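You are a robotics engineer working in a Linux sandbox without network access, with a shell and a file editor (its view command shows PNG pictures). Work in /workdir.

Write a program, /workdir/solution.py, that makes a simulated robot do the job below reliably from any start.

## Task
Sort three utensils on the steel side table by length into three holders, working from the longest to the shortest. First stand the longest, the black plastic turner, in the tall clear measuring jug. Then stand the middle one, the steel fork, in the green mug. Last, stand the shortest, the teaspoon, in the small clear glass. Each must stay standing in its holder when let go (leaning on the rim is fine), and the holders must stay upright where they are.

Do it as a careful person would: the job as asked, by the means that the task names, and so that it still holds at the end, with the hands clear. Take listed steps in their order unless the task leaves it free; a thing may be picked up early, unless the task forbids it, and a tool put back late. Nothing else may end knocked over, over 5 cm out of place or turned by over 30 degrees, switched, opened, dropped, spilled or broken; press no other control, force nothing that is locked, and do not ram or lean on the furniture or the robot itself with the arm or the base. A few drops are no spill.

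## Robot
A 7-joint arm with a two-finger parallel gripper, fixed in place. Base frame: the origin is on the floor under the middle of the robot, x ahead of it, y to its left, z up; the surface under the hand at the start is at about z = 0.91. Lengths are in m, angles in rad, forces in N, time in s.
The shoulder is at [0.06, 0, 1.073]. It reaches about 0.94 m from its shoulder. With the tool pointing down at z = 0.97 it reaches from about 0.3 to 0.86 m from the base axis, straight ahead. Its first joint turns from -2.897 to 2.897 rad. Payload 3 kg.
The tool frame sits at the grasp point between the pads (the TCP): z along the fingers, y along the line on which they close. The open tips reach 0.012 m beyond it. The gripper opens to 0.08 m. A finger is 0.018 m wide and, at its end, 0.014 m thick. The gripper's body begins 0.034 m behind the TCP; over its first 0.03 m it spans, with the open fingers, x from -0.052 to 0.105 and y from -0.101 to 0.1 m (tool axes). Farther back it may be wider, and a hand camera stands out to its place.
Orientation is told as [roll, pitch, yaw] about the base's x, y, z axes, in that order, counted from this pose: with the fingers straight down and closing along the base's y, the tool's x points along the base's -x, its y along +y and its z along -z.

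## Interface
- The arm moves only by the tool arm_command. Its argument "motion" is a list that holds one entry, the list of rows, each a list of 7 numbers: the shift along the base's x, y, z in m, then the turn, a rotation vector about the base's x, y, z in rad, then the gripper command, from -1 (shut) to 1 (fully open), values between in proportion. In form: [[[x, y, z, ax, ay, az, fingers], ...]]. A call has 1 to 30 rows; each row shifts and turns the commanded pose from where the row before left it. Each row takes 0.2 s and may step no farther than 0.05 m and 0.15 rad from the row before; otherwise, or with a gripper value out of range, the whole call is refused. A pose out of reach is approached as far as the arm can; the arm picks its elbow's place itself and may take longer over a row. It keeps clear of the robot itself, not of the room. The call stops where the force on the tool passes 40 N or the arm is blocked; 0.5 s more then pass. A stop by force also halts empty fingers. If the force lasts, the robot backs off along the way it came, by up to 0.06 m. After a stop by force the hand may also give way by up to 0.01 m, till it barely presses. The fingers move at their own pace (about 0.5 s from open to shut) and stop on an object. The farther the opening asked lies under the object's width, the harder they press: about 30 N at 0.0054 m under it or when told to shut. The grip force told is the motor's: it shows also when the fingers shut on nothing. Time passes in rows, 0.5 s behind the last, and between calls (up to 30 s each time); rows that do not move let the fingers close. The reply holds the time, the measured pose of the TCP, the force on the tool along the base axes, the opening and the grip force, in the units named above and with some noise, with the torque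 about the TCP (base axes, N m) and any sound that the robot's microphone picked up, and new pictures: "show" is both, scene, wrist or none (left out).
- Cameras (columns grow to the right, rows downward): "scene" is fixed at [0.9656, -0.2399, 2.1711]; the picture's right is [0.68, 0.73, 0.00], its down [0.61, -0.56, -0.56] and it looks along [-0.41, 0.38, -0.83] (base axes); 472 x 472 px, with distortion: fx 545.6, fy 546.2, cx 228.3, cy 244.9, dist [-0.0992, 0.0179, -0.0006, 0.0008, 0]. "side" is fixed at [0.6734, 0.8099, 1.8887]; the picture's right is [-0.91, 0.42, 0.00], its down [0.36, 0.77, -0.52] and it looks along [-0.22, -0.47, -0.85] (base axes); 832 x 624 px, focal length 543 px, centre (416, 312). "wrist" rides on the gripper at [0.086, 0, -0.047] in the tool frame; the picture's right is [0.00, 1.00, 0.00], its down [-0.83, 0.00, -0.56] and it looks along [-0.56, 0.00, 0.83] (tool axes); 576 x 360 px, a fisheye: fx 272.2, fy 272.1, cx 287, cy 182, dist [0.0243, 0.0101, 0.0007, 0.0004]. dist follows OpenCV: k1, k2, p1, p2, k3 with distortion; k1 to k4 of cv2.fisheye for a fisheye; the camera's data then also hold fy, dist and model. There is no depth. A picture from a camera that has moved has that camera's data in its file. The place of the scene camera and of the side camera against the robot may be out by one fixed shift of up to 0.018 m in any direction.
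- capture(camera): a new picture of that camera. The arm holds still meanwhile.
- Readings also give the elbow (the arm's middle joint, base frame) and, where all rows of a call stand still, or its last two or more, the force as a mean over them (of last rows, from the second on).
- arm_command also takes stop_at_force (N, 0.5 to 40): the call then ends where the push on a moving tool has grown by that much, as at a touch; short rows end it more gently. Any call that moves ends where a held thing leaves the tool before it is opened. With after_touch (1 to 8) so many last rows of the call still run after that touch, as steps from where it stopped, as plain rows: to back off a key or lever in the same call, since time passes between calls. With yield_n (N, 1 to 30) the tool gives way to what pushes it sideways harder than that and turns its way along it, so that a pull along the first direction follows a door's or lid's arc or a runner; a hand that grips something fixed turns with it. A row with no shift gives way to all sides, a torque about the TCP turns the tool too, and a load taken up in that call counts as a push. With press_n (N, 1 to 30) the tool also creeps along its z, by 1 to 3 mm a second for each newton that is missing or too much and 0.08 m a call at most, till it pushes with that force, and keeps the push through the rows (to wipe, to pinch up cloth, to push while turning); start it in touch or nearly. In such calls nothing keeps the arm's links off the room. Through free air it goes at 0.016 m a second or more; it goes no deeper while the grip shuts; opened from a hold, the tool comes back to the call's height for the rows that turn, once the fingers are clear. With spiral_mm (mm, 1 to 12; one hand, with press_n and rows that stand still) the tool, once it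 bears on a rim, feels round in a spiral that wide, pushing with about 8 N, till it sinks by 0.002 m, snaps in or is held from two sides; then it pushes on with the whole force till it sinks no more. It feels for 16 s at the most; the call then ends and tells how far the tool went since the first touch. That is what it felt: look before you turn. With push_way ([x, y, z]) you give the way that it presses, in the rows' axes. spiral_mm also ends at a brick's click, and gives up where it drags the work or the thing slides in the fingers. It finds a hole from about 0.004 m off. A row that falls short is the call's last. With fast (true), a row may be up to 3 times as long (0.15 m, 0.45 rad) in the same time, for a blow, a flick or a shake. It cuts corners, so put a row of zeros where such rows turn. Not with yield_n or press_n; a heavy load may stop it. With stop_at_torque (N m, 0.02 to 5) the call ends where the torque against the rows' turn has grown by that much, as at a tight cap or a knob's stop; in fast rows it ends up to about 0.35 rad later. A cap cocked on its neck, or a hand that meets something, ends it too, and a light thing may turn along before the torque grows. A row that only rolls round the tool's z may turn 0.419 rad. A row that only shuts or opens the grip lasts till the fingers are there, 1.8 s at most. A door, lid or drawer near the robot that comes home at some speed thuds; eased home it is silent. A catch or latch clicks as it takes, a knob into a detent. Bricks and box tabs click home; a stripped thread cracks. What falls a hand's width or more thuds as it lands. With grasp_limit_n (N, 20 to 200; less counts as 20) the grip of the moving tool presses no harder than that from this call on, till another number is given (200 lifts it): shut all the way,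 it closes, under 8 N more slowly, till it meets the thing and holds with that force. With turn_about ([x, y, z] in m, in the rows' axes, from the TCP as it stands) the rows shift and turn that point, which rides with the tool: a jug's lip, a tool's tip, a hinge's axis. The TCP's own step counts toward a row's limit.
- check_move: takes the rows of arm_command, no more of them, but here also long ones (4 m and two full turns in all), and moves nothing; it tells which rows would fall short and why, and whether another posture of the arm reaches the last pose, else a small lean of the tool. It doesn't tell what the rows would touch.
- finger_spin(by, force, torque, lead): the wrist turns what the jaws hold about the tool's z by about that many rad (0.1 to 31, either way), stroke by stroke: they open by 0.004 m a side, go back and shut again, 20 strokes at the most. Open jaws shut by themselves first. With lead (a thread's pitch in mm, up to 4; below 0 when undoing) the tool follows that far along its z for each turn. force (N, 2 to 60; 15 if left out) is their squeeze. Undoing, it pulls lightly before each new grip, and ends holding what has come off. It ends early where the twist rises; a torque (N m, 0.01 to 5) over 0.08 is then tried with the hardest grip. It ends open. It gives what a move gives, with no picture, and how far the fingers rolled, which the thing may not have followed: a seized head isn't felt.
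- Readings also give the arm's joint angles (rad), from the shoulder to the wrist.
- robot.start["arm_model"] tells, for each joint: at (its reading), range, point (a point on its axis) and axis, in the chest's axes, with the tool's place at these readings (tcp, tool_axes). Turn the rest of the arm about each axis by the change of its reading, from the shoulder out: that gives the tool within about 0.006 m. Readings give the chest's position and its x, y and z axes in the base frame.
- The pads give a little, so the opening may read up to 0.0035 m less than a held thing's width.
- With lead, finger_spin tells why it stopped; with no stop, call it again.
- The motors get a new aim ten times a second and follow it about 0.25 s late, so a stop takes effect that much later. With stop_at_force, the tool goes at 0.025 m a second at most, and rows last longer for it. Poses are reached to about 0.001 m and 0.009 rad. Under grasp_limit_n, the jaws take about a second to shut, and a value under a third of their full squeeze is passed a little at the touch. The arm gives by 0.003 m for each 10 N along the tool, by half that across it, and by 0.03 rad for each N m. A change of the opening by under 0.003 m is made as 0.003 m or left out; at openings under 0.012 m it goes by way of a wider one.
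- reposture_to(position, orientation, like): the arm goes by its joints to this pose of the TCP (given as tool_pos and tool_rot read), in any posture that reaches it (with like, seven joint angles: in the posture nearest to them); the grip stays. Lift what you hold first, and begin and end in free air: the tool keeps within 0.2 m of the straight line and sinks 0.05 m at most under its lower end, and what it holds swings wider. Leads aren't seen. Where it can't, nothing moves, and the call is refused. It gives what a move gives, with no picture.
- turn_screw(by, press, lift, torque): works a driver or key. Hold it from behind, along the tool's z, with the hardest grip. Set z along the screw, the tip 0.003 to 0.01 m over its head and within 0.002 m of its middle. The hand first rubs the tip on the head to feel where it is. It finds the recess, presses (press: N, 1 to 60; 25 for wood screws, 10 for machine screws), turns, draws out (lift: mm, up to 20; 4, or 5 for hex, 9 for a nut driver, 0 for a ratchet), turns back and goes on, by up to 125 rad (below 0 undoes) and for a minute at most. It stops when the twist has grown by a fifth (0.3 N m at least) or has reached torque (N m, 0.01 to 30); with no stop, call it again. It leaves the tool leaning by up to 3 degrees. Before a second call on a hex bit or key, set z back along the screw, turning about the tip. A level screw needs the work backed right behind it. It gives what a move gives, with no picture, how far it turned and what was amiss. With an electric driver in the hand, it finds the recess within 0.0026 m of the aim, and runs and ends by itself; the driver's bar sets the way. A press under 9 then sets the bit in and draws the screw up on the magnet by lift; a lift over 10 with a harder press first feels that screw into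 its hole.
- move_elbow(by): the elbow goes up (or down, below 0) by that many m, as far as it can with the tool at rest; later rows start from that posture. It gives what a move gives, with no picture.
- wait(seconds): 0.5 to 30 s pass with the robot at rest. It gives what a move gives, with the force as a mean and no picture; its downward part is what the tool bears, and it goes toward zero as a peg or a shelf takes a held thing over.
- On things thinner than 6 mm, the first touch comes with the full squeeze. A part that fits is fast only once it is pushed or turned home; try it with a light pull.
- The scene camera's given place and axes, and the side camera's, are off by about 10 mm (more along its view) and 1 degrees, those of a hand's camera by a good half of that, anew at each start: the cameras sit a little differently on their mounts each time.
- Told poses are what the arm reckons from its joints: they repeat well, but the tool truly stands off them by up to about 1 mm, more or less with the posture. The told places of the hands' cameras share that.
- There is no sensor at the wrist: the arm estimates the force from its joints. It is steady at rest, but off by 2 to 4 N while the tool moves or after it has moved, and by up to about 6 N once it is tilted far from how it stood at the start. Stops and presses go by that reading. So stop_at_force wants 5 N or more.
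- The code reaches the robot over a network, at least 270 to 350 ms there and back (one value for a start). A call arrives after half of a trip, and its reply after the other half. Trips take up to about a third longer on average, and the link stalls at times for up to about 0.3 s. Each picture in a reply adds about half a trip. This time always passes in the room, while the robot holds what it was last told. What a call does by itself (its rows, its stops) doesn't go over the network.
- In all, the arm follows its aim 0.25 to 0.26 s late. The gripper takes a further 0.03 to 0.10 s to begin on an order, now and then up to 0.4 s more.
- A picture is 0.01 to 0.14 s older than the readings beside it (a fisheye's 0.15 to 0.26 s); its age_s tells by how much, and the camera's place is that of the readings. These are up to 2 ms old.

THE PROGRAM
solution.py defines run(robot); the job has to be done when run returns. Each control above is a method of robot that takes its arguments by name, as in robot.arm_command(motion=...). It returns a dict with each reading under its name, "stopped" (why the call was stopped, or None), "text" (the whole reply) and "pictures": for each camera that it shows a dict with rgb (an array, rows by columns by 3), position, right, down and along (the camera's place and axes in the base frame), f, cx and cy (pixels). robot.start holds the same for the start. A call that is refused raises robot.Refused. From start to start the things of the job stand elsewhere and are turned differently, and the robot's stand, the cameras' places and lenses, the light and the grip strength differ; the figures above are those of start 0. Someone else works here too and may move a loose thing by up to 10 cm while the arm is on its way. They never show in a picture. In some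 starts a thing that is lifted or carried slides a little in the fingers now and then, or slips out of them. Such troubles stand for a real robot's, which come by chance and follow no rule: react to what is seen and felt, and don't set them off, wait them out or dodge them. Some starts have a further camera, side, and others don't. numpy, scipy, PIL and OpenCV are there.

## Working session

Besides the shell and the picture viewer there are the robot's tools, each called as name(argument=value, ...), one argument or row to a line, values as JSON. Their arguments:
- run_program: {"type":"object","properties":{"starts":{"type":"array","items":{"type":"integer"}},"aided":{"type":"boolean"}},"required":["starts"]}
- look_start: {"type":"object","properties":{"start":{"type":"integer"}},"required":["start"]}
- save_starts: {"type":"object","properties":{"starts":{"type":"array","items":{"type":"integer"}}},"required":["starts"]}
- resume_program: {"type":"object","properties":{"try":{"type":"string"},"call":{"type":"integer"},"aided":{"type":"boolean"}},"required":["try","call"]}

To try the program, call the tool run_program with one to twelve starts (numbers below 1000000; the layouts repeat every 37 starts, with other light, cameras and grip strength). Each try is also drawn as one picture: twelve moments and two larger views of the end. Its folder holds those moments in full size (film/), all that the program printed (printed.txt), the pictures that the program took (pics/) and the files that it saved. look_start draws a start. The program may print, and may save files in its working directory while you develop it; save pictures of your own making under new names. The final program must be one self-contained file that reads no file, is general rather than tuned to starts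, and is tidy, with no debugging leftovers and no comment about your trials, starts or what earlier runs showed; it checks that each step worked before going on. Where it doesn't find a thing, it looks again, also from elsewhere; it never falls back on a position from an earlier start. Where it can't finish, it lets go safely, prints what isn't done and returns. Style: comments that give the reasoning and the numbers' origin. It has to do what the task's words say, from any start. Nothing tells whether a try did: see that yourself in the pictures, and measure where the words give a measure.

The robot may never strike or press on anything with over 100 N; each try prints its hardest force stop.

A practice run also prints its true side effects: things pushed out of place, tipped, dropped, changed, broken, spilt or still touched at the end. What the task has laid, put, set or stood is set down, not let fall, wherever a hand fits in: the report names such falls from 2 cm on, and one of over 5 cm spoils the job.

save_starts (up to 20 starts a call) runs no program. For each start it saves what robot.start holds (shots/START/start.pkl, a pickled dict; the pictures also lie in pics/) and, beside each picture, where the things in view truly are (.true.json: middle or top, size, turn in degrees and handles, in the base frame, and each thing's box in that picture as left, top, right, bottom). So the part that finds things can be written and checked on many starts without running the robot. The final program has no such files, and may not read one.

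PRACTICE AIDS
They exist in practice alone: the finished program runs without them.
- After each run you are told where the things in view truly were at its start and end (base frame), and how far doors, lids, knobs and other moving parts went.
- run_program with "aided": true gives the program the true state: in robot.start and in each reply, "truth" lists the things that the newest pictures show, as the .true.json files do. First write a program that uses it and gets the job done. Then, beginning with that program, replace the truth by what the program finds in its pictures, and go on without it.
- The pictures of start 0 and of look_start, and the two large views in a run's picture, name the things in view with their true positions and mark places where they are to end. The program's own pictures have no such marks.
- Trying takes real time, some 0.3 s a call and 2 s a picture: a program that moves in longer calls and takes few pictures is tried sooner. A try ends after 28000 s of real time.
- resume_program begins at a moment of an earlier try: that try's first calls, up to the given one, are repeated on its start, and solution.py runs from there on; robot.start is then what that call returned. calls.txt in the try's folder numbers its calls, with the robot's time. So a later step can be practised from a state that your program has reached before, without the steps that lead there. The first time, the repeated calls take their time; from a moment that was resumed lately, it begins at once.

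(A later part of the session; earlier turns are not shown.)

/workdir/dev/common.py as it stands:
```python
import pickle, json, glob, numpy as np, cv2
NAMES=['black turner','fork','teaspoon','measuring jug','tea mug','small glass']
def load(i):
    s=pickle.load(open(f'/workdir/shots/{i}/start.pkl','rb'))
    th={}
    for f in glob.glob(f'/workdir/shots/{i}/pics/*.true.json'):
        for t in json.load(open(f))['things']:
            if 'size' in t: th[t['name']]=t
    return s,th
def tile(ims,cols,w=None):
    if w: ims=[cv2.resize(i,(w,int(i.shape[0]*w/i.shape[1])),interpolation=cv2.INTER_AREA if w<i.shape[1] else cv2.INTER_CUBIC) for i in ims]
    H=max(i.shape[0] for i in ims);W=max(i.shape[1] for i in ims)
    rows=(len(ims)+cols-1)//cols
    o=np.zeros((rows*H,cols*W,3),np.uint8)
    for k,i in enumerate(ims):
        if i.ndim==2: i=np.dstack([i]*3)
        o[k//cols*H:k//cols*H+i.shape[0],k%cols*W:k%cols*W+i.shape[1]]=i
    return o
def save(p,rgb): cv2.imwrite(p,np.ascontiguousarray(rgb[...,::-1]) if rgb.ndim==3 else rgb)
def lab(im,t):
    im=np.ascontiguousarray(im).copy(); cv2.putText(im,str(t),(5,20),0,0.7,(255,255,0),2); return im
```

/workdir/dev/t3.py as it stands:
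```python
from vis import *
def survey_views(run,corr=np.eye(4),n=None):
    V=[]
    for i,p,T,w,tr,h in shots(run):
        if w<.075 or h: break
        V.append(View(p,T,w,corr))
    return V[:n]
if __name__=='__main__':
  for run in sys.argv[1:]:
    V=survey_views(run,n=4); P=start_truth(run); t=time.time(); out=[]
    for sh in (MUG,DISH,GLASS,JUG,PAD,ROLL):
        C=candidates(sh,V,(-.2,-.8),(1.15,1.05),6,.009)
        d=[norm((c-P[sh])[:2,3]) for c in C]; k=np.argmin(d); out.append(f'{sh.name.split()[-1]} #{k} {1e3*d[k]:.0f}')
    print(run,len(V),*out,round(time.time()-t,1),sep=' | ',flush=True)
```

```bash
cd /workdir; cat src/p6_job.py
```

```text
# ---------------------------------------------------------------- grips and stands

DIRECT_TILTS = np.array([35, 27, 18, 9, 0])  # beyond 35 degrees the hand's side box meets the table


def tilt_cost(tilt):
    """The more the hand leans as it grips, the higher it stays as it stands the utensil."""
    return 0.05 * (35 - tilt)


def grips(shape, lying, along, tilt, roll=0, skew=0, flip=0):
    """Tool poses on a lying utensil, the openings to come down with, and a cost for each.

    `tilt` points the fingers toward the head, `roll` leans the hand to a side and `skew` turns
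    it about the vertical, all in degrees.  Unflipped, the camera is on the head's side.
    """
    along, tilt, roll, skew, flip = np.broadcast_arrays(along, tilt, roll, skew, flip)
    tools = (pose(apply(lying, shape.point(along))) @ about("z", bearing(lying[:3, 0]) + skew * DEG)
             @ about("x", roll * DEG) @ about("y", -tilt * DEG) @ about("x", np.pi) @ about("z", np.pi * flip))
    # 7 mm to spare on each side; a wider opening would lift a rolled hand too far off the table.
    openings = 2 * np.interp(along, *shape.halves) + 0.014 + 0.018 * np.abs(np.tan(skew * DEG))
    corner = np.stack([np.full_like(openings, 0.009), openings / 2 + 0.012, np.full_like(openings, 0.012)], 1)
    # The tips' lowest corner stops 0.7 mm over the table, which is the arm's own precision.
    tools[:, 2, 3] = np.maximum(tools[:, 2, 3], TABLE + 0.0007 + (np.abs(tools[:, 2, :3]) * corner).sum(1))
    # The bite is the pad's area beyond the handle's line: from 40 mm2 on it holds well.
    line = apply(np.linalg.inv(tools) @ lying, shape.point(along[:, None] + np.linspace(-0.02, 0.02, 41)))
    bite = 1e3 * (np.clip(0.012 - line[..., 2], 0, 0.012) * (np.abs(line[..., 0]) < 0.009)).sum(1)
    costs = np.where(bite < 8, np.inf, np.clip(40 / (bite + 1) - 1, 0, None))
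    return tools, openings, costs + 0.08 * np.abs(roll) + 0.05 * np.abs(skew)


def lifts(tools, drawn_back=0):
    """Moves 80 mm off the table; drawn back along the fingers, they spare some reach."""
    ways = unit(UP - np.reshape(drawn_back, (-1, 1)) * tools[:, :3, 2])
    return pose(ways[:, None] * np.array([[0], [0.04], [0.08]])) @ tools[:, None]


def standing_tool(shape, held, lean):
    """The tool as it stands the utensil in its holder at the origin, leaning away from the hand to x."""
    holder = PAIRS[shape]
    spine = apply(held, shape.spine)
    shaft = unit(spine[norm(spine).argmin()] - spine[-1])
    across = unit(np.cross(shaft, UP))
    tool = np.eye(4)
    tool[:3, :3] = about("y", lean * DEG)[:3, :3] @ [np.cross(across, shaft), across, shaft]
    edges = apply(tool @ held, shape.edges)
    radii, heights = holder.inside
    edges += (heights[0] + shape.thickness / 2 - edges[:, 2].min()) * UP - edges[-1] * [1, 1, 0]
    # It goes in straight down, so it is put where its edges have the most room at the end.
    inside = edges[edges[:, 2] < holder.top]
    shifts = combinations(np.linspace(-0.04, 0.02, 61), np.linspace(-0.05, 0.05, 101), [0]).T
    room = (np.interp(inside[:, 2], heights, radii) - norm((inside + shifts[:, None])[..., :2])).min(1)
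    return pose(edges[-1] - apply(tool @ held, shape.edges)[-1] + shifts[room.argmax()]) @ tool


def level_shift(before, after):
    """The shift and the turn about the vertical that lead from one lying pose to the other."""
    turn = about("z", bearing(after[:3, 0]) - bearing(before[:3, 0]))
    return pose(after[:3, 3] * [1, 1, 0]) @ turn @ pose(before[:3, 3] * [-1, -1, 0])


# ---------------------------------------------------------------- the job

ALL_ROUND = np.arange(0, 360, 30)


class Job:
    def __init__(self, robot):
        self.body = Body(robot)
        self.eyes = Eyes(self.body)
        self.places = self.eyes.places
        self.in_hand, self.held = None, None  # a utensil, and its pose in the tool's frame
        self.lost, self.done = set(), set()   # things to be looked for; utensils seen standing
        self.hull = None
        self.misses = []  # where the fingers shut in vain, as poses in the utensil's frame

    def obstacles(self, but=None):
        if self.hull is None:
            return [(0, 0, 2, TABLE + 0.27)]  # till the table is surveyed, keep over its tallest thing
        # A holder that has left its place may be up to 0.1 m from it.
        return [(x, y, radius + 0.1 * (shape in self.lost and shape not in PAIRS), top)
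                for shape, place in self.places.items() if shape not in (but, self.in_hand)
                for x, y, radius, top in shape.blocks(place)]

    def inland(self, points):
        """How far points lie inside the polygon of the things found, where the table is sure to be."""
        return -(points[..., :2] @ self.hull[:, :2].T + self.hull[:, 2]).max(-1)

    def risk(self, points):
        """About 1 where a load that slips would land on another thing or near the table's edge."""
        over = gaps(points * [1, 1, 0], self.obstacles())
        return np.clip(1 - over / 0.05, 0, 1) + np.clip(1 - self.inland(points) / 0.06, 0, 3)

    def plans(self, moves, costs, but=None, opening=0.03, load=NO_LOAD, most=60):
        return plan_moves(self.body.arm, self.body.joints, moves, costs, self.obstacles(but), opening, load, most)

    def arrive(self, plan):
        self.body.travel(plan.tools[-1], plan.joints[-1], self.obstacles(), self.risk)

    def hold(self, shape=None, held=None):
        self.in_hand, self.held = shape, held
        self.body.load = shape.balls(held) if shape else NO_LOAD

    # -------------------------------- looking

    def look(self):
        if self.in_hand:
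            self.places[self.in_hand] = self.body.tool @ self.held
        return self.eyes.look()

    def look_at(self, target, distances, slopes, headings=ALL_ROUND, then=None):
        """Pictures of a place, one from the handiest of these viewpoints or none if none is in reach.

        Slopes count down from level and headings from the way out from the robot, in degrees.
        `then` is the tool's pose that is wanted next.
        """
        # A held utensil hides the picture's middle, so the place is then put beside it.
        distance, slope, turn, side = combinations(distances, slopes, headings, (-22, 22) if self.in_hand else (0,))
        # The camera looks along x with its picture upside down, and 10 degrees past the place,
        # which centres that in the part of the picture that the fingers leave free.
        cameras = (pose(target) @ about("z", bearing(target - self.body.arm.shoulder) + turn * DEG)
                   @ about("y", slope * DEG) @ pose(distance[:, None] * [-1, 0, 0])
                   @ about("y", -10 * DEG) @ about("z", side * DEG) @ pose(turn=np.full(3, 2 * np.pi / 27 ** 0.5)))
        tools = cameras @ np.linalg.inv(self.eyes.mount)
        costs = 2 * norm(tools[:, :3, 3] - self.body.tool[:3, 3])
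        if self.in_hand:
            costs += self.risk((tools @ self.held)[:, :3, 3])
        if then is not None:
            costs += 0.5 * norm(turn_between(tools, then))
        plans = self.plans(tools[:, None], costs, opening=self.body.opening, load=self.body.load, most=30)
        if not plans:
            debug('no view', np.round(target, 2), distances, headings)
            return []
        self.arrive(plans[0])
        return [self.look()]

    def sweep(self, bearings, radius=0.5):
        """Pictures of all that lies in front of the robot, beginning at the end nearest to the hand."""
        foot = self.body.arm.shoulder * [1, 1, 0] + TABLE * UP
        ways = sorted(np.multiply(bearings, DEG), reverse=bearing(self.body.tool[:3, 3] - foot) > 0)
        return [view for way in ways for view in self.look_at(foot + radius * heading(way), [0.5], [70, 78], [-15, 0, 15])]

    def look_across(self):
        """Pictures of the holders and the dish from three more sides: they tell the mount's error from their places."""
        middle = np.mean([self.places[shape][:3, 3] for shape in (DISH, *PAIRS.values()) if shape in self.places], 0)
        left = np.cross(UP, unit((middle - self.body.arm.shoulder) * [1, 1, 0]))
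        return [view for turn, shift in ((-75, 0.1), (75, -0.1), (180, 0))
                for view in self.look_at(middle + shift * left, [0.38], [68, 80, 92], [turn - 15, turn, turn + 15])]

    def survey(self):
        """Maps the table.  A second sweep, farther out and between the first one's stops, follows at need."""
        views, bulky = [self.eyes.first], (MUG, DISH, JUG, GLASS, ROLL, TRAY, PAD)
        for bearings, radius in (((-70, -35, 0, 35, 70), 0.5), ((-55, -18, 18, 55, 90), 0.62)):
            views += self.sweep(bearings, radius)
            self.eyes.anchor(views)
            for shape in bulky:
                if shape not in self.places:
                    place, share = self.eyes.search(shape, views, self.eyes.reach)
                    if share > PLAUSIBLE:
                        self.places[shape] = place
            if len(self.places) == len(bulky):
                break
        for holder in PAIRS.values():
            if holder not in self.places:
                raise Trouble(f"the {holder.name} is nowhere to be seen")
        views += self.look_across()
        self.eyes.calibrate(views, 0.005, 0.001, 0)
        for holder in PAIRS.values():
            self.eyes.turn_handle(holder, views)
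        self.fence()
        for shape in PAIRS:
            self.find(shape, views)
        self.fence()

    def fence(self):
        self.hull = ConvexHull([place[:2, 3] for place in self.places.values()]).equations

    def find(self, shape, views=()):
        """Looks for a thing on the table, and takes a match only once a close look has borne it out.

        Without views it looks round the thing's last place first, and then all over the table.
        """
        middles = np.array([place[:2, 3] for place in self.places.values()])
        everywhere = corners = middles.min(0) - 0.25, middles.max(0) + 0.25
        last, views = self.places.get(shape), list(views)
        if not views:
            corners = last[:2, 3] - 0.25, last[:2, 3] + 0.25
            for headings in ((-30, -15, 0, 15, 30), (-90, -60, 60, 90)):
                views += self.look_at(last[:3, 3] * [1, 1, 0] + TABLE * UP, [0.32, 0.4], [55, 68, 80, 92], headings)
        for attempt in range(5):
            if attempt == 2 or not views:
                views, corners = views + self.sweep((-35, 0, 35, 70), 0.6), everywhere
            place, _ = self.eyes.search(shape, views, corners)
            close = self.look_at(place[:3, 3], [0.25, 0.3], [50, 65, 80], ALL_ROUND[attempt % 2::2])
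            views += close
            # The close look corrects a thing that was taken end for end, or face down.
            self.places[shape], _ = self.eyes.search(shape, views, (place[:2, 3] - 0.13, place[:2, 3] + 0.13))
            if self.eyes.follow(shape, views[-1]):
                self.eyes.turn_handle(shape, views)
                self.lost.discard(shape)
                return
            self.places.pop(shape)
            self.places.update({} if last is None else {shape: last})
        raise Trouble(f"the {shape.name} is nowhere to be seen")

    def seen_standing(self, shape):
        """Looks at the utensil's holder from two sides."""
        holder = PAIRS[shape]
        rim, views = self.places[holder][:3, 3] + holder.top * UP, []
        headings = ALL_ROUND
        for _ in range(2):
            views += self.look_at(rim, [0.22, 0.28], [35, 50, 65], headings)
            taken = bearing(rim - (self.body.tool @ self.eyes.mount)[:3, 3]) - bearing(rim - self.body.arm.shoulder)
            headings = ALL_ROUND[np.abs(np.sin(ALL_ROUND * DEG - taken)) > 0.6]
        return bool(views) and self.eyes.stands(shape, views)

    def seek(self, shape):
        """Finds out where a thing has ended up: a utensil may be in its holder or on the table."""
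        if (shape in PAIRS and norm((self.places[shape] - self.places[PAIRS[shape]])[:2, 3]) < 0.15
                and self.seen_standing(shape)):
            self.lost.discard(shape)
            self.done.add(shape)
        else:
            self.find(shape)

    # -------------------------------- picking up and laying down

    def plan_grips(self, shape, lying, *choices, extra=lambda *options: 0, most=60):
        *options, drawn_back = combinations(*choices, (0, 1))
        tools, openings, costs = grips(shape, lying, *options)
        for miss in self.misses:
            tried = lying @ miss
            costs += (norm(tools[:, :3, 3] - tried[:3, 3]) < 0.005) & (norm(turn_between(tools, tried)) < 0.15)
        plans = self.plans(lifts(tools, drawn_back), costs + extra(*options), shape, np.median(openings), most=most)
        return [(plan, openings[plan.index]) for plan in plans]

    def direct_grips(self, shape, lying):
        """The best grip from which the utensil can be stood, or None."""
        for plan, opening in self.plan_grips(shape, lying, shape.holds[:1], DIRECT_TILTS,
                                             extra=lambda along, tilt: tilt_cost(tilt))[:6]:
            if self.plan_stand(shape, np.linalg.inv(plan.tools[0]) @ lying):
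                return plan, opening
        return None

    def plan_pick(self, shape):
        lying = self.places[shape]
        direct = self.direct_grips(shape, lying)
        if direct and direct[0].cost < 3.5:
            return direct
        tilts = (0, -12, 12, -24, 24, -35, 35)
        for rolls, skews, most in (((0, -7, 7), (0,), 60), ((0, -7, 7, -14, 14, -20, 20), (0, -25, 25), 300)):
            fetches = self.plan_grips(shape, lying, shape.holds, tilts, rolls, skews, (0, 1), most=most,
                                      extra=lambda along, tilt, *_: 3 + 0.005 * np.abs(tilt) + 10 * np.abs(along - shape.holds[0]))
            best = min(fetches[:1] + [direct] * bool(direct), key=lambda option: option[0].cost, default=None)
            if best and best[0].cost < 5.5:
                break
        if not best:
            raise Trouble(f"no grip reaches the {shape.name}")
        return best

    def pick(self, shape):
        planned = self.places[shape]
        plan, opening = self.plan_pick(shape)
        debug('pick', shape.name, plan.index, round(plan.cost, 2), np.round((np.linalg.inv(planned) @ plan.tools[0])[:3, 2:].T, 3).tolist())
        self.body.grip(opening)
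        self.arrive(plan)
        # Look from 80 mm and again from 25 mm up, since the utensil may be moved as the hand comes.
        for share in (0.3, 0):
            if not self.eyes.follow(shape, self.look()):
                raise Trouble(f"the {shape.name} is not where it was")
            grip, _, above = level_shift(planned, self.places[shape]) @ plan.tools
            if apart(shape, planned, self.places[shape]) > 0.012:
                return  # the plan's clearances no longer hold, so a new one is due
            if share:
                self.body.go(pose(share * (above - grip)[:3, 3]) @ grip)
        self.body.feel(grip)
        debug('down', self.body.stopped, np.round(1e3 * (self.body.tool[:3, 3] - grip[:3, 3]), 1))
        miss = np.linalg.inv(self.places[shape]) @ grip
        if self.body.tool[2, 3] > grip[2, 3] + 0.004:
            self.misses.append(miss)
            raise Trouble(f"the fingers met something over the {shape.name}")
        self.body.grip(0)
        debug('shut', self.body.width)
        if not self.body.gripping():
            self.misses.append(miss)
            raise Trouble(f"the fingers shut beside the {shape.name}")
        # The pads centre the handle between them and turn it their way.
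        held = np.linalg.inv(self.body.tool) @ self.places[shape]
        way = held[:3, 0]
        held = pose(turn=np.cross(way, unit(way * [1, 0, 1]))) @ held
        spine = apply(held, shape.spine)
        self.hold(shape, pose(spine[norm(spine).argmin()] * [0, -1, 0]) @ held)
        self.body.go(above)

    def lay_aside(self):
        """Lays the utensil on a free spot of the table where a direct grip reaches it."""
        shape = self.in_hand
        rest = shape.at_rest(face_down=self.held[2, 2] > 0)
        radius, angle, turn = combinations(np.arange(0.36, 0.75, 0.04), np.arange(-90, 91, 5) * DEG,
                                           np.arange(-100, 101, 20) * DEG)
        spots = pose(self.body.arm.shoulder * [1, 1, 0] + radius[:, None] * heading(angle)) @ about("z", angle + turn) @ rest
        spots = spots[self.inland(apply(spots, shape.corners)).min(1) > 0]
        spots = spots[gaps(apply(spots, shape.edges[::3]), self.obstacles()).min(1) > 0.02]
        lays = lifts(spots @ np.linalg.inv(self.held))
        costs = (2 * norm(spots[:, :3, 3] - self.body.tool[:3, 3]) + 0.5 * self.risk(spots[:, :3, 3])
                 + 0.2 * norm(turn_between(self.body.tool, lays[:, 0])) + self.body.arm.overreach(lays).max(1))
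        costs += np.where(hand_clearance(lays[:, 0], self.obstacles(), 0.03, NO_LOAD) > 0.012, 0, np.inf)
        tools, _, grip_costs = grips(shape, rest, shape.holds[0], DIRECT_TILTS)
        regrip = np.linalg.inv(rest) @ tools[np.argmin(grip_costs + tilt_cost(DIRECT_TILTS))]
        regrips = self.plans(lifts(spots @ regrip), costs, most=120)
        plans = regrips and self.plans(lays[[plan.index for plan in regrips]],
                                       np.array([plan.cost for plan in regrips]), load=self.body.load)
        if not plans:
            raise Trouble(f"there is no free spot for the {shape.name}")
        down, _, above = plans[0].tools
        debug('lay', len(spots), len(regrips), round(plans[0].cost, 2))
        self.arrive(plans[0])
        self.body.go(pose(0.025 * UP) @ down)
        self.body.feel(down)
        debug('laid', self.body.stopped, np.round(1e3 * (self.body.tool[:3, 3] - down[:3, 3]), 1))
        if not self.body.gripping():
            raise Trouble(f"the {shape.name} slipped out of the fingers")
        spot = down @ self.held
        self.let_go()
        self.places[shape] = spot
        self.body.go(above)

    def let_go(self):
        """Opens by 8 mm a side, which frees the handle and keeps the fingers off things nearby."""
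        if self.in_hand:
            self.places[self.in_hand] = self.body.tool @ self.held
        self.hold()
        self.body.grip(min(self.body.width + 0.016, 0.08))

    # -------------------------------- standing

    def plan_stand(self, shape, held):
        """The hand may come from any side; it starts with the head 20 mm over the rim."""
        holder = PAIRS[shape]
        if held[0, 0] < 0.5 or (np.linalg.inv(held)[0, 3] > shape.holds[0] + 0.012):
            return None
        sides = np.arange(0, 360, 15) * DEG
        rises = np.outer([0, 0.5, 1], (holder.top - holder.inside[1, 0] + 0.02) * UP)
        for lean in shape.leans:
            moves = pose(self.places[holder][:3, 3] + rises) @ (about("z", sides) @ standing_tool(shape, held, lean))[:, None]
            plans = self.plans(moves, np.zeros(len(sides)), shape)
            if plans and plans[0].cost < 4:
                break
        return plans[0] if plans else None

    def check_hold(self, view):
        """Measures how the utensil now sits in the fingers, and tells how far it has slid."""
        shape, before = self.in_hand, self.held
        self.hold(shape, self.eyes.in_hand(shape, before, view))
        self.places[shape] = view.tool @ self.held
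        return apart(shape, before, self.held)

    def stand(self, plan):
        shape, holder = self.in_hand, PAIRS[self.in_hand]
        # From over the holder the camera does not see it, so it is checked on the way there.
        for view in self.look_at(self.places[holder][:3, 3] + holder.top / 2 * UP, [0.22, 0.29], [40, 55],
                                 np.arange(0, 360, 20), then=plan.tools[-1]):
            self.check_hold(view)
            if not self.eyes.follow(holder, view):
                raise Trouble(f"the {holder.name} is not where it was")
        for _ in range(3):
            plan = self.plan_stand(shape, self.held)
            if not plan:
                return
            debug('stand', shape.name, plan.index, round(plan.cost, 2))
            self.arrive(plan)
            if self.check_hold(self.look()) < 0.004:
                break
        down, halfway, above = plan.tools
        try:
            # The last aim is 1 mm too deep; a harder push would swing the utensil in the fingers.
            for goal, short in ((halfway, 0.005), (pose(-0.001 * UP) @ down, 0.015)):
                self.body.feel(goal)
                debug('in', self.body.stopped, np.round(1e3 * (self.body.tool[:3, 3] - goal[:3, 3]), 1), self.body.width)
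                if not self.body.gripping():
                    raise Trouble(f"the {shape.name} slipped out of the fingers")
                if self.body.tool[2, 3] > goal[2, 3] + short:
                    raise Trouble(f"the {shape.name} met something over the {holder.name}'s floor")
                if self.eyes.gone(holder, self.look()):
                    raise Trouble(f"the {holder.name} is not where it was")
        except Trouble:
            if self.body.gripping():
                self.body.slide(above)
            raise
        self.let_go()
        self.lost.add(shape)
        # Up and back along the fingers is away from the handle, which leans the other way.
        self.body.go(pose(0.07 * unit(UP - down[:3, 2])) @ self.body.tool)

    # -------------------------------- the steps in turn

    def step(self, shape):
        if self.lost:
            self.seek(next(iter(self.lost)))
        elif not self.in_hand:
            self.pick(shape)
        elif plan := self.plan_stand(shape, self.held):
            self.stand(plan)
        else:
            self.lay_aside()

    def back_off(self, shape):
        """After trouble: gets clear, and doubts the place of the thing that was next to be reached."""
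        if self.body.gripping():
            self.lost.add(PAIRS[shape])
        else:
            self.let_go()
            self.lost.add(shape)
        if self.body.arm.clearance(self.body.joints[None], self.obstacles(), self.body.opening, self.body.load)[0] < 0.04:
            self.body.slide(pose(0.05 * unit(UP - self.body.tool[:3, 2])) @ self.body.tool)

    def sort(self, shape):
        """Steps on till the utensil is seen standing; a regrip takes 5 steps, and each mishap about 3 more."""
        self.misses = []
        for _ in range(24):
            try:
                self.step(shape)
            except Trouble as trouble:
                print(f"{shape.name}: {trouble}")
                self.back_off(shape)
            if shape in self.done:
                return
        raise Trouble(f"the {shape.name} could not be stood in the {PAIRS[shape].name}")

    def withdraw(self):
        """Puts down what is still held, and lifts the hand clear of everything."""
        try:
            if self.body.gripping():
                self.lost.clear()
                self.lay_aside()
        except Trouble:
            # With no free spot, it is set down on whatever lies under it.
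            self.body.feel(pose((TABLE - self.body.tool[2, 3]) * UP) @ self.body.tool)
            self.let_go()
        self.body.slide(pose(max(0, TABLE + 0.3 - self.body.tool[2, 3]) * UP) @ self.body.tool)


def run(robot):
    job = Job(robot)
    try:
        job.survey()
        for shape in PAIRS:
            job.sort(shape)
    except (Trouble, robot.Refused) as trouble:
        print(f"Stopping: {trouble}")
    job.withdraw()
    for shape, holder in PAIRS.items():
        print(f"The {shape.name} stands in the {holder.name}." if shape in job.done
              else f"Not done: the {shape.name} was not seen standing in the {holder.name}.")
```

```bash
cd /workdir/dev; cat ../runs/011_start7/debug.txt | cut -c1-200 | awk '$2!="route" || $5>0.003'; cat ../runs/011_start7/printed.txt
```

```text
15 calib 7 [ 2.1  2.4 -3.4  0.1  0.8 -0.8] 1.57
15 calib 7 [ 0.5  3.1 -3.7  0.2  0.9 -0.7] 1.47
15 anchor green mug [   0.62 1239.33]
15 anchor dish [  0.81 697.7 ]
15 search measuring jug [0.505 0.194] [   0.59 1726.28] [2.87, 0.97]
15 search small glass [0.32  0.531] [  0.65 562.85] [2.43, 2.41]
15 search paper roll [0.976 0.168] [  0.7  561.19] [2.66, 0.48]
15 search ham tray [0.024 0.622] [  0.61 581.5 ] [2.24, 1.23]
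15 search greasing pad [0.351 0.795] [  0.42 598.13] [1.34, 0.05]
32 calib 34 [-1.5  3.7 -5.2  0.   0.   0.5] 1.26
32 calib 34 [-1.4  3.7 -5.4  0.   0.   0.5] 1.23
32 calib 34 [-1.3  3.8 -5.3  0.   0.   0.5] 1.17
32 search turner [0.186 0.358] [   0.85 1324.06] [2.97, 3.05, 4.25, 1.61, 1.07, 1.87]
34 search turner [0.185 0.358] [   0.84 1780.18] [2.67, 2.94, 4.47, 1.51, 1.55, 1.59]
34 follow turner 0.76 0.76 456 1.3
34 search fork [0.767 0.123] [   0.3  1875.42] [1.01, 0.95, 0.72, 0.61]
39 search fork [0.783 0.127] [   0.44 3057.83] [2.19, 1.82, 1.49, 1.16]
39 follow fork 0.45 0.63 809 3.0
39 search teaspoon [0.691 0.565] [  0.37 611.44] [1.12, 0.08, 0.72, 0.47]
45 search teaspoon [0.697 0.562] [  0.42 886.65] [1.48, 0.24, 0.86, 0.68]
45 follow teaspoon 0.49 0.45 267 2.1
45 pick turner 39 3.68 [[-0.375, -0.0, -0.927], [-0.085, -0.0, 0.018]]
50 follow turner 0.81 0.81 421 1.7
52 follow turner 0.52 0.52 336 2.2
53 down None [ 0.4 -0.4 -0.5]
54 shut 0.0247
55 lay 206 35 1.53
60 laid None [0.9 0.4 0.4]
62 pick turner 0 0.48 [[0.574, -0.0, -0.819], [-0.085, 0.0, 0.018]]
68 follow turner 0.86 0.86 705 0.9
70 follow turner 0.71 0.71 719 1.7
71 down None [ 0.3 -0.   0.5]
72 shut 0.0251
81 hand 0.84 0.84 5
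81 follow measuring jug 0.55 0.55 736 1.7
81 stand turner 23 0.38
86 hand 0.86 0.82 13
87 in None [ 0.2 -0.   0.5] 0.0251
88 gone? measuring jug 0.61 154
89 in None [-0.4  0.2  1.3] 0.0251
90 gone? measuring jug 0.63 662
98 stands turner 18.9 [[0.82, 470.49], [0.82, 432.88]]
98 pick fork 1 0.43 [[0.572, -0.0, -0.82], [-0.028, 0.0, 0.016]]
103 follow fork 0.5 0.54 1052 2.3
105 follow fork 0.6 0.55 1344 1.2
106 down None [ 0.1  0.1 -0.5]
107 shut 0.008
115 hand 0.56 0.61 7
115 follow green mug 0.62 0.62 591 3.3
115 stand fork 23 0.32
118 hand 0.65 0.65 11
119 in None [-0.2  0.  -0.2] 0.0078
120 gone? green mug 0.51 572
121 in None [-0.5  0.2  0.1] 0.0078
122 gone? green mug 0.61 997
131 stands fork 6.7 [[0.41, 48.35], [0.49, 197.02]]
131 pick teaspoon 795 4.9 [[0.206, -0.237, -0.949], [-0.01, -0.0, 0.019]]
136 follow teaspoon 0.55 0.47 404 4.1
138 follow teaspoon 0.57 0.47 470 2.1
139 down None [-0.5 -0.   0.4]
140 shut 0.0051
141 lay 413 92 1.1
145 laid None [ 0.3 -0.2  0.2]
147 pick teaspoon 0 0.73 [[0.572, -0.0, -0.82], [-0.028, 0.0, 0.016]]
154 follow teaspoon 0.43 0.51 438 5.2
156 follow teaspoon 0.53 0.55 607 0.5
157 down None [-0.1 -0.   0. ]
158 shut 0.0065
166 hand 0.35 0.48 7
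166 follow small glass 0.5 0.5 261 3.1
166 stand teaspoon 12 1.57
168 hand 0.46 0.47 1
169 in None [-0.4 -0.4  0.3] 0.0063
170 gone? small glass 0.47 382
171 in None [-0.8  0.2  0. ] 0.0063
172 gone? small glass 0.44 605
179 stands teaspoon 2.7 [[0.5, 60.54], [0.0, 0.0]]
187 search teaspoon [0.16  0.295] [  0.34 215.07] [0.75, -0.23, 0.67, 0.77]
192 search teaspoon [0.059 0.396] [  0.33 608.16] [0.9, -0.21, 0.89, -0.07]
192 follow teaspoon 0.32 0.32 282 7.9
192 search teaspoon [0.059 0.388] [  0.33 594.5 ] [0.88, -0.11, 0.72, 0.71]
195 search teaspoon [0.107 0.318] [  0.27 767.07] [0.64, 0.3, 0.09, -0.35]
195 follow teaspoon 0.29 0.25 286 1.7
208 search teaspoon [0.162 0.295] [  0.33 742.  ] [0.89, 0.47, 0.92, -0.1]
214 search teaspoon [0.271 0.372] [  0.27 988.11] [0.68, 0.42, 0.53, 0.58]
214 follow teaspoon 0.28 0.24 184 2.4
214 search teaspoon [0.276 0.394] [  0.29 980.03] [0.77, 0.44, 0.7, 0.8]
217 search teaspoon [0.273 0.433] [   0.29 1251.57] [0.82, 0.61, 0.61, 0.28]
217 follow teaspoon 0.3 0.23 244 7.4
217 search teaspoon [0.274 0.431] [   0.29 1246.87] [0.83, 0.64, 0.5, 0.59]
220 search teaspoon [0.276 0.414] [   0.25 1501.45] [0.61, 0.63, 0.12, -0.06]
220 follow teaspoon 0.25 0.19 253 7.7
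220 PRINT teaspoon: the teaspoon is nowhere to be seen
226 stands teaspoon 5.9 [[0.47, 88.24], [0.48, 78.51]]
227 PRINT The turner stands in the measuring jug.
227 PRINT The fork stands in the green mug.
227 PRINT The teaspoon stands in the small glass.
227 cpu 65
teaspoon: the teaspoon is nowhere to be seen
The turner stands in the measuring jug.
The fork stands in the green mug.
The teaspoon stands in the small glass.
```

```bash
cd /workdir/dev; cat tl.py wr.py replay.py; ls ../runs/011_start7 ../runs/011_start7/pics | head -30; du -sh ../runs; df -h /workdir
```

```text
import sys
from geo import *
L=loadlog(sys.argv[1]); a,b=int(sys.argv[2]),int(sys.argv[3]); names=sys.argv[4:] ; last={}
for i,(n,k,o) in enumerate(L):
    s=''
    for t in o.get('truth') or []:
        if any(x in t['name'] for x in names):
            v=(t['centre'],t['yaw'],t['tilt'])
            if last.get(t['name'])!=v: s+=f" {t['name']} {v}"
            last[t['name']]=v
    if a<=i<=b and (s or n!='capture'): print(i,n[:5],o.get('clock',''),o.get('tool_pos',''),o.get('grip_width',''),o.get('finger_force',''),(o.get('stopped') or '')[:70],s, o['text'][o['text'].find('sound'):][:60] if 'sound' in o['text'] else '')
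import sys
from common import *
from geo import *
L=loadlog(sys.argv[1]); a,b=int(sys.argv[2]),int(sys.argv[3]); cam=sys.argv[4] if len(sys.argv)>4 else 'wrist'
ims=[lab(o['pictures'][cam]['rgb'],i) for i,(n,k,o) in enumerate(L) if a<=i<=b and cam in (o.get('pictures') or {})]
print(len(ims)); save('a.png',tile(ims,int(sys.argv[5]) if len(sys.argv)>5 else 4,int(sys.argv[6]) if len(sys.argv)>6 else 400))
# replays a log against the current solution.py; stops where the calls part
import sys,time,traceback
from geo import loadlog
import numpy as np
src=open('/workdir/solution.py').read(); exec(compile(src[:src.index('import pickle, time')],'solution.py','exec'))
np.set_printoptions(suppress=True)
class End(BaseException): pass
class Replay:
    class Refused(Exception): pass
    def __init__(s,run): s.L=loadlog(run); s.start=s.L[0][2]; s.i=0
    def __getattr__(s,n):
        def f(**k):
            if s.i+1>=len(s.L): raise End('log ends')
            m,kk,o=s.L[s.i+1]
            if m!=n: raise End(f'parts at {s.i+1}: {n} vs {m}')
            s.i+=1; return o
        return f
if __name__=='__main__':
    R=Replay(sys.argv[1]); lo=int(sys.argv[2]) if len(sys.argv)>2 else 0
    def debug(*a):
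        if R.i>=lo and a[0]!='route': print(R.i,*a,flush=True)
    t=time.time()
    try: run(R)
    except End as e: print(e)
    print(round(time.time()-t),'s')
../runs/011_start7:
calls.txt
debug.txt
film
film.png
log.pkl
pics
printed.txt
solution.py

../runs/011_start7/pics:
000_scene.json
000_scene.png
000_side.json
000_side.png
000_wrist.json
000_wrist.png
003_wrist.json
003_wrist.png
007_wrist.json
007_wrist.png
011_wrist.json
011_wrist.png
014_wrist.json
014_wrist.png
018_wrist.json
018_wrist.png
027_wrist.json
027_wrist.png
033_wrist.json
1.4G	../runs
Filesystem      Size  Used Avail Use% Mounted on
/dev/vda        252G  3.0G   79G   4% /
```

```bash
cd /workdir/dev; python wr.py 011_start7 160 226 wrist 4 480
```

```text
19
```

View /workdir/dev/a.png

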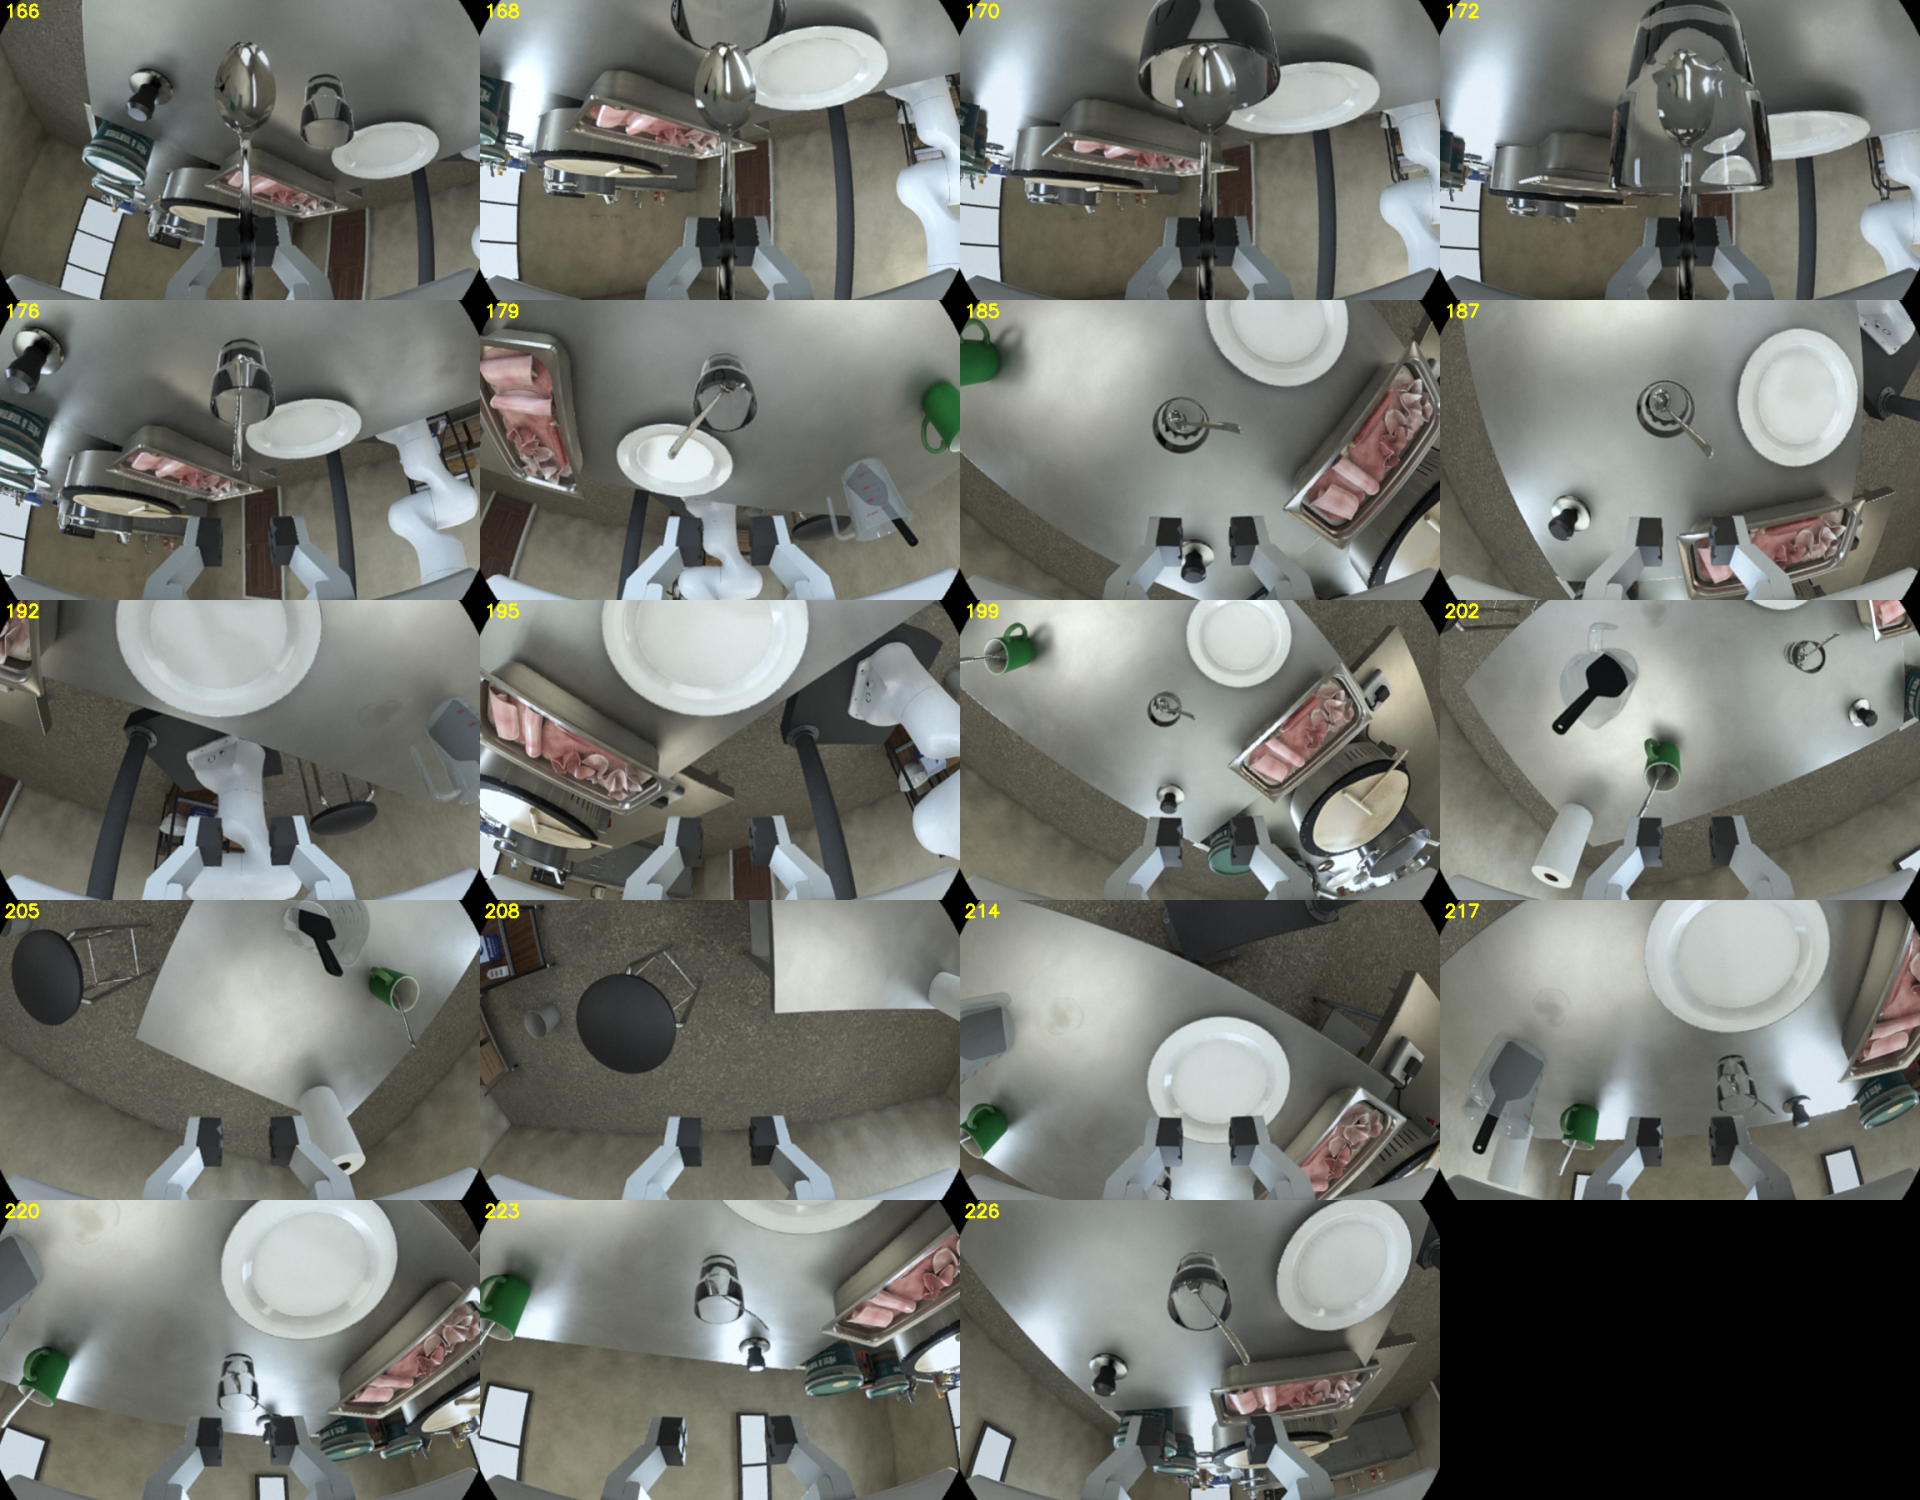

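```bash
cd /workdir/dev; cat t17.py vis.py t6.py | head -150; cat geo.py | head -40
```

```text
from t6 import *
NAME={v:k for k,v in TRUE.items()}
def leaning(shape,holder):
    way,spin,off=combinations(np.arange(0,360,15)*DEG,np.arange(0,360,45)*DEG,(-.8,-.4,0,.4))
    (floor_r,rim_r),(floor,rim)=holder.inside
    tips=off[:,None]*floor_r*np.eye(3)[0]+floor*UP
    lean=np.arctan2(rim_r-.004-tips[:,0],rim-floor)
    neck=shape.point(np.array(shape.tip[0]-(rim-floor)))
    axis=shape.tip-neck
    base=about('y',np.pi/2-np.arctan2(-axis[2],axis[0]))@pose(-shape.tip)
    return about('z',way)@pose(tips)@about('y',lean)@about('z',spin)@base
def standing(sh,H,V):
    ho=PAIRS[sh]; W=[v.without({ho:H}) for v in V] if ho.wall=='opaque' else V
    G=H@leaning(sh,ho)
    on,l=np.sum([v.overlap(sh,G,.002) for v in W],0)
    sc=on/np.sqrt(l+100); out=[]
    for k in range(4):
        g=G[sc.argmax()]; sc[norm(apply(G,sh.corners)[:,0]-apply(g,sh.corners)[0])<.012]=-9
        out.append(fit(sh,g,(.003,.003,.003,.25,.04,.04),W,frame=g))
    b=max(out,key=lambda q:(agreement(sh,q,W)[0]-.15)*agreement(sh,q,W)[1]**.5)
    return b,agreement(sh,b,W),W
if __name__=='__main__':
  ims=[]
  for run in sys.argv[1:]:
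    C,pl=pickle.load(open(f'cal_{run}.pkl','rb')); S=shots(run); done=set()
    for k,(i,p,T,w,tr,h) in enumerate(S):
        for sh in PAIRS:
            t=tr.get(NAME[sh])
            if t and not h and sh not in done and abs(true_place(t)[2,0])>.6 and k+1<len(S):
                done.add(sh); V=[View(s[1],s[2],s[3],C) for s in S[k:k+2]]; t=S[k+1][4][NAME[sh]]; H=pl[PAIRS[sh].name]
                q,a,W=standing(sh,H,V); e=apply(q,np.vstack([sh.edges,sh.underside])); err=1e3*((e.min(0)+e.max(0))/2-t['centre'])
                E=sorted([View(s[1],s[2],s[3],C) for s in S[:8]],key=lambda v:-agreement(PAIRS[sh],H,[v])[1])[:2]
                o=[standing(sh,H,[v])[1] for v in V]
                print(run[9:],i,sh.name[:2],np.round(err),'a%.2f %.0f'%a,'single %.2f %.0f, %.2f %.0f'%(*o[0],*o[1]),'empty %.2f %.0f'%standing(sh,H,E)[1],flush=True)
                ims+=[draw(v,[(sh,q)]) for v in W]
  save(f'a{sys.argv[1][9:]}.png',tile(ims,6,320))
import sys,time,glob,os
from common import *
from geo import loadlog
for p in ('p0_head','p1_shapes','p2_arm','p3_body','p4_view','p5_eyes'):
    if os.path.exists(f'/workdir/src/{p}.py'): exec(compile(open(f'/workdir/src/{p}.py').read(),p,'exec'))
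_s=open('/workdir/dev/aided_eyes.py').read(); exec(_s[:_s.index('class Eyes')])
def debug(*a): pass
def tool_of(o): return pose(o['tool_pos'],Rotation.from_euler('xyz',o['tool_rot']).as_rotvec())@HAND_DOWN
def shots(run):
    """[(index, picture, tool, width, truth, holding)]"""
    L=loadlog(run); out=[]; tr={}
    for i,(n,k,o) in enumerate(L):
        if o.get('tool_pos') is not None: last=o
        for t in o.get('truth') or []: tr[t['name']]=t
        if 'wrist' in (o.get('pictures') or {}): out.append((i,o['pictures']['wrist'],tool_of(last),last['grip_width'],dict(tr),last['finger_force']>10))
    return out
def start_truth(run):
    th=load(int(run.split('start')[1])%37)[1]; P={TRUE[n]:true_place(th[n]) for n in NAMES}
    F=P[TURNER]; F=pose(F[:3,3]*[1,1,0]+TABLE*UP,UP*(bearing(F[:3,0])-95*DEG))@pose((-.0145,.049,0))
    P.update({DISH:F,PAD:F@pose((.196,.384,0)),ROLL:F@pose((.793,-.242,0)),TRAY:F@pose((-.135,.219,0),UP*44*DEG)})
    return P
def show_field(F):
    h=np.uint8((np.angle(F)%(2*np.pi))/np.pi*90); return cv2.cvtColor(np.dstack([h,np.full_like(h,255),np.uint8(np.clip(abs(F),0,1)*255)]),cv2.COLOR_HSV2RGB)
def draw(view,items,k=1,base=None):
    im=cv2.resize(view.rgb if base is None else base,None,fx=k,fy=k,interpolation=cv2.INTER_CUBIC); im=np.uint8(im*cv2.resize(.6+.4*view.free,None,fx=k,fy=k)[...,None])
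    for sh,P,*c in items:
        m,n,l=view.trace(sh,P[None])
        for p in m[0]:
            if abs(p)<1e4: cv2.circle(im,(int(round(((p.real+.5)*k-.5)*16)),int(round(((p.imag+.5)*k-.5)*16))),14,c[0] if c else (255,0,0),-1,cv2.LINE_AA,4)
    return im
from t3 import *
def cal_views(run):
    C,pl=pickle.load(open(f'cal_{run}.pkl','rb')); V=survey_views(run,C); P=start_truth(run)
    for sh in P:
        if sh.name in pl: P[sh]=pl[sh.name]
    return V,P
def crop(v,sh,place,size=300,gamma=.7,extra=(),dots=True):
    m,n,l=v.trace(sh,place[None]); m=m[0]; c=complex((m.real.min()+m.real.max())/2,(m.imag.min()+m.imag.max())/2); r=max(np.ptp(m.real),np.ptp(m.imag))*.75+5
    k=size/(2*r); M=np.array([[k,0,size/2-k*c.real],[0,k,size/2-k*c.imag]])
    im=cv2.warpAffine(np.uint8(255*(v.rgb/255)**gamma),M,(size,size),flags=cv2.INTER_CUBIC)
    for s2,p2,col in [(sh,place,(255,0,0)),*extra][not dots:]:
        m,n,l=v.trace(s2,p2[None])
        for p,ll in zip(m[0],l[0]):
            q=(p-c)*k+size/2*(1+1j)
            if abs(q)<1e4: cv2.circle(im,(int(q.real*16),int(q.imag*16)),18,col if ll>0 else (0,0,255),-1,cv2.LINE_AA,4)
    return im
if __name__=='__main__':
    ims=[]
    D=[cal_views(r) for r in ('009_start2','009_start7','009_start14')]
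    for sh in (MUG,JUG,GLASS,PAD,ROLL,TRAY):
        for V,P in D:
            pl=P[sh]
            if sh in (PAD,ROLL,TRAY): pl=fit(sh,pl,(.01,.01,0,0,0,.05*(sh is TRAY)),V)
            for v in sorted(V,key=lambda v:-agreement(sh,pl,[v])[1])[:2]: ims.append(lab(crop(v,sh,pl),'%.2f'%agreement(sh,pl,[v])[0]))
    save('a.png',tile(ims,6))
import numpy as np, cv2, pickle
from scipy.spatial.transform import Rotation as Rot
from scipy.optimize import least_squares
Z=np.array([0,0,1.])
class Cam:
    def __init__(s,p,corr=None):
        s.p=p; s.rgb=p['rgb']; s.set(corr)
    def set(s,corr):
        p=s.p; R=np.c_[p['right'],p['down'],p['along']]; R=Rot.from_matrix(R).as_matrix(); c=np.array(p['position'],float)
        if corr is not None: c=c+R@corr[:3]; R=R@Rot.from_rotvec(corr[3:]).as_matrix()
        s.R,s.c=R,c; return s
    def proj(s,P):
        p=s.p; X=(np.asarray(P)-s.c)@s.R; r=np.hypot(X[...,0],X[...,1])+1e-12; d=p.get('dist')
        if p.get('model')=='fisheye':
            t=np.arctan2(r,X[...,2]); k=t*(1+d[0]*t**2+d[1]*t**4+d[2]*t**6+d[3]*t**8)/r; x,y=X[...,0]*k,X[...,1]*k
        else:
            x,y=X[...,0]/X[...,2],X[...,1]/X[...,2]
            if d is not None:
                r2=x*x+y*y; k=1+d[0]*r2+d[1]*r2**2+d[4]*r2**3
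                x,y=x*k+2*d[2]*x*y+d[3]*(r2+2*x*x),y*k+d[2]*(r2+2*y*y)+2*d[3]*x*y
        return np.stack([p['cx']+p['f']*x,p['cy']+p.get('fy',p['f'])*y],-1)
    def ray(s,uv):
        p=s.p; uv=np.array(uv,float).reshape(-1,1,2); K=np.array([[p['f'],0,p['cx']],[0,p.get('fy',p['f']),p['cy']],[0,0,1]])
        n=cv2.fisheye.undistortPoints(uv,K,np.array(p['dist'])) if p.get('model')=='fisheye' else cv2.undistortPoints(uv,K,p.get('dist'))
        n=n.reshape(-1,2); return np.c_[n,np.ones(len(n))]@s.R.T
    def hit(s,uv,z):
        r=s.ray(uv); return s.c+r*((z-s.c[2])/r[:,2])[:,None]
    def warp(s,o,ex,ey,w,h,img=None):
        g=np.array(o)+np.arange(w)[None,:,None]*np.array(ex)+np.arange(h)[:,None,None]*np.array(ey)
        uv=s.proj(g).astype(np.float32); return cv2.remap(s.rgb if img is None else img,uv[...,0],uv[...,1],cv2.INTER_CUBIC)
def loadlog(run): return pickle.load(open(f'/workdir/runs/{run}/log.pkl','rb'))
from scipy.ndimage import map_coordinates
def grad(rgb,s=.7):
    g=cv2.GaussianBlur(np.log(rgb.astype(np.float32).mean(2)+20),(0,0),s)
    return cv2.Sobel(g,-1,1,0)/8,cv2.Sobel(g,-1,0,1)/8
def ring(c,r,z,n=120):
    a=np.arange(n)*2*np.pi/n; return np.c_[c[0]+r*np.cos(a),c[1]+r*np.sin(a),np.full(n,z)],np.c_[-np.sin(a),np.cos(a),0*a]
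def snap(cam,P,T,reach,thr=.01):
    if not hasattr(cam,'g'): cam.g=grad(cam.rgb)
    u=cam.proj(P); t=cam.proj(P+1e-4*T)-u; t/=np.linalg.norm(t,axis=1)[:,None]; n=np.c_[-t[:,1],t[:,0]]
```

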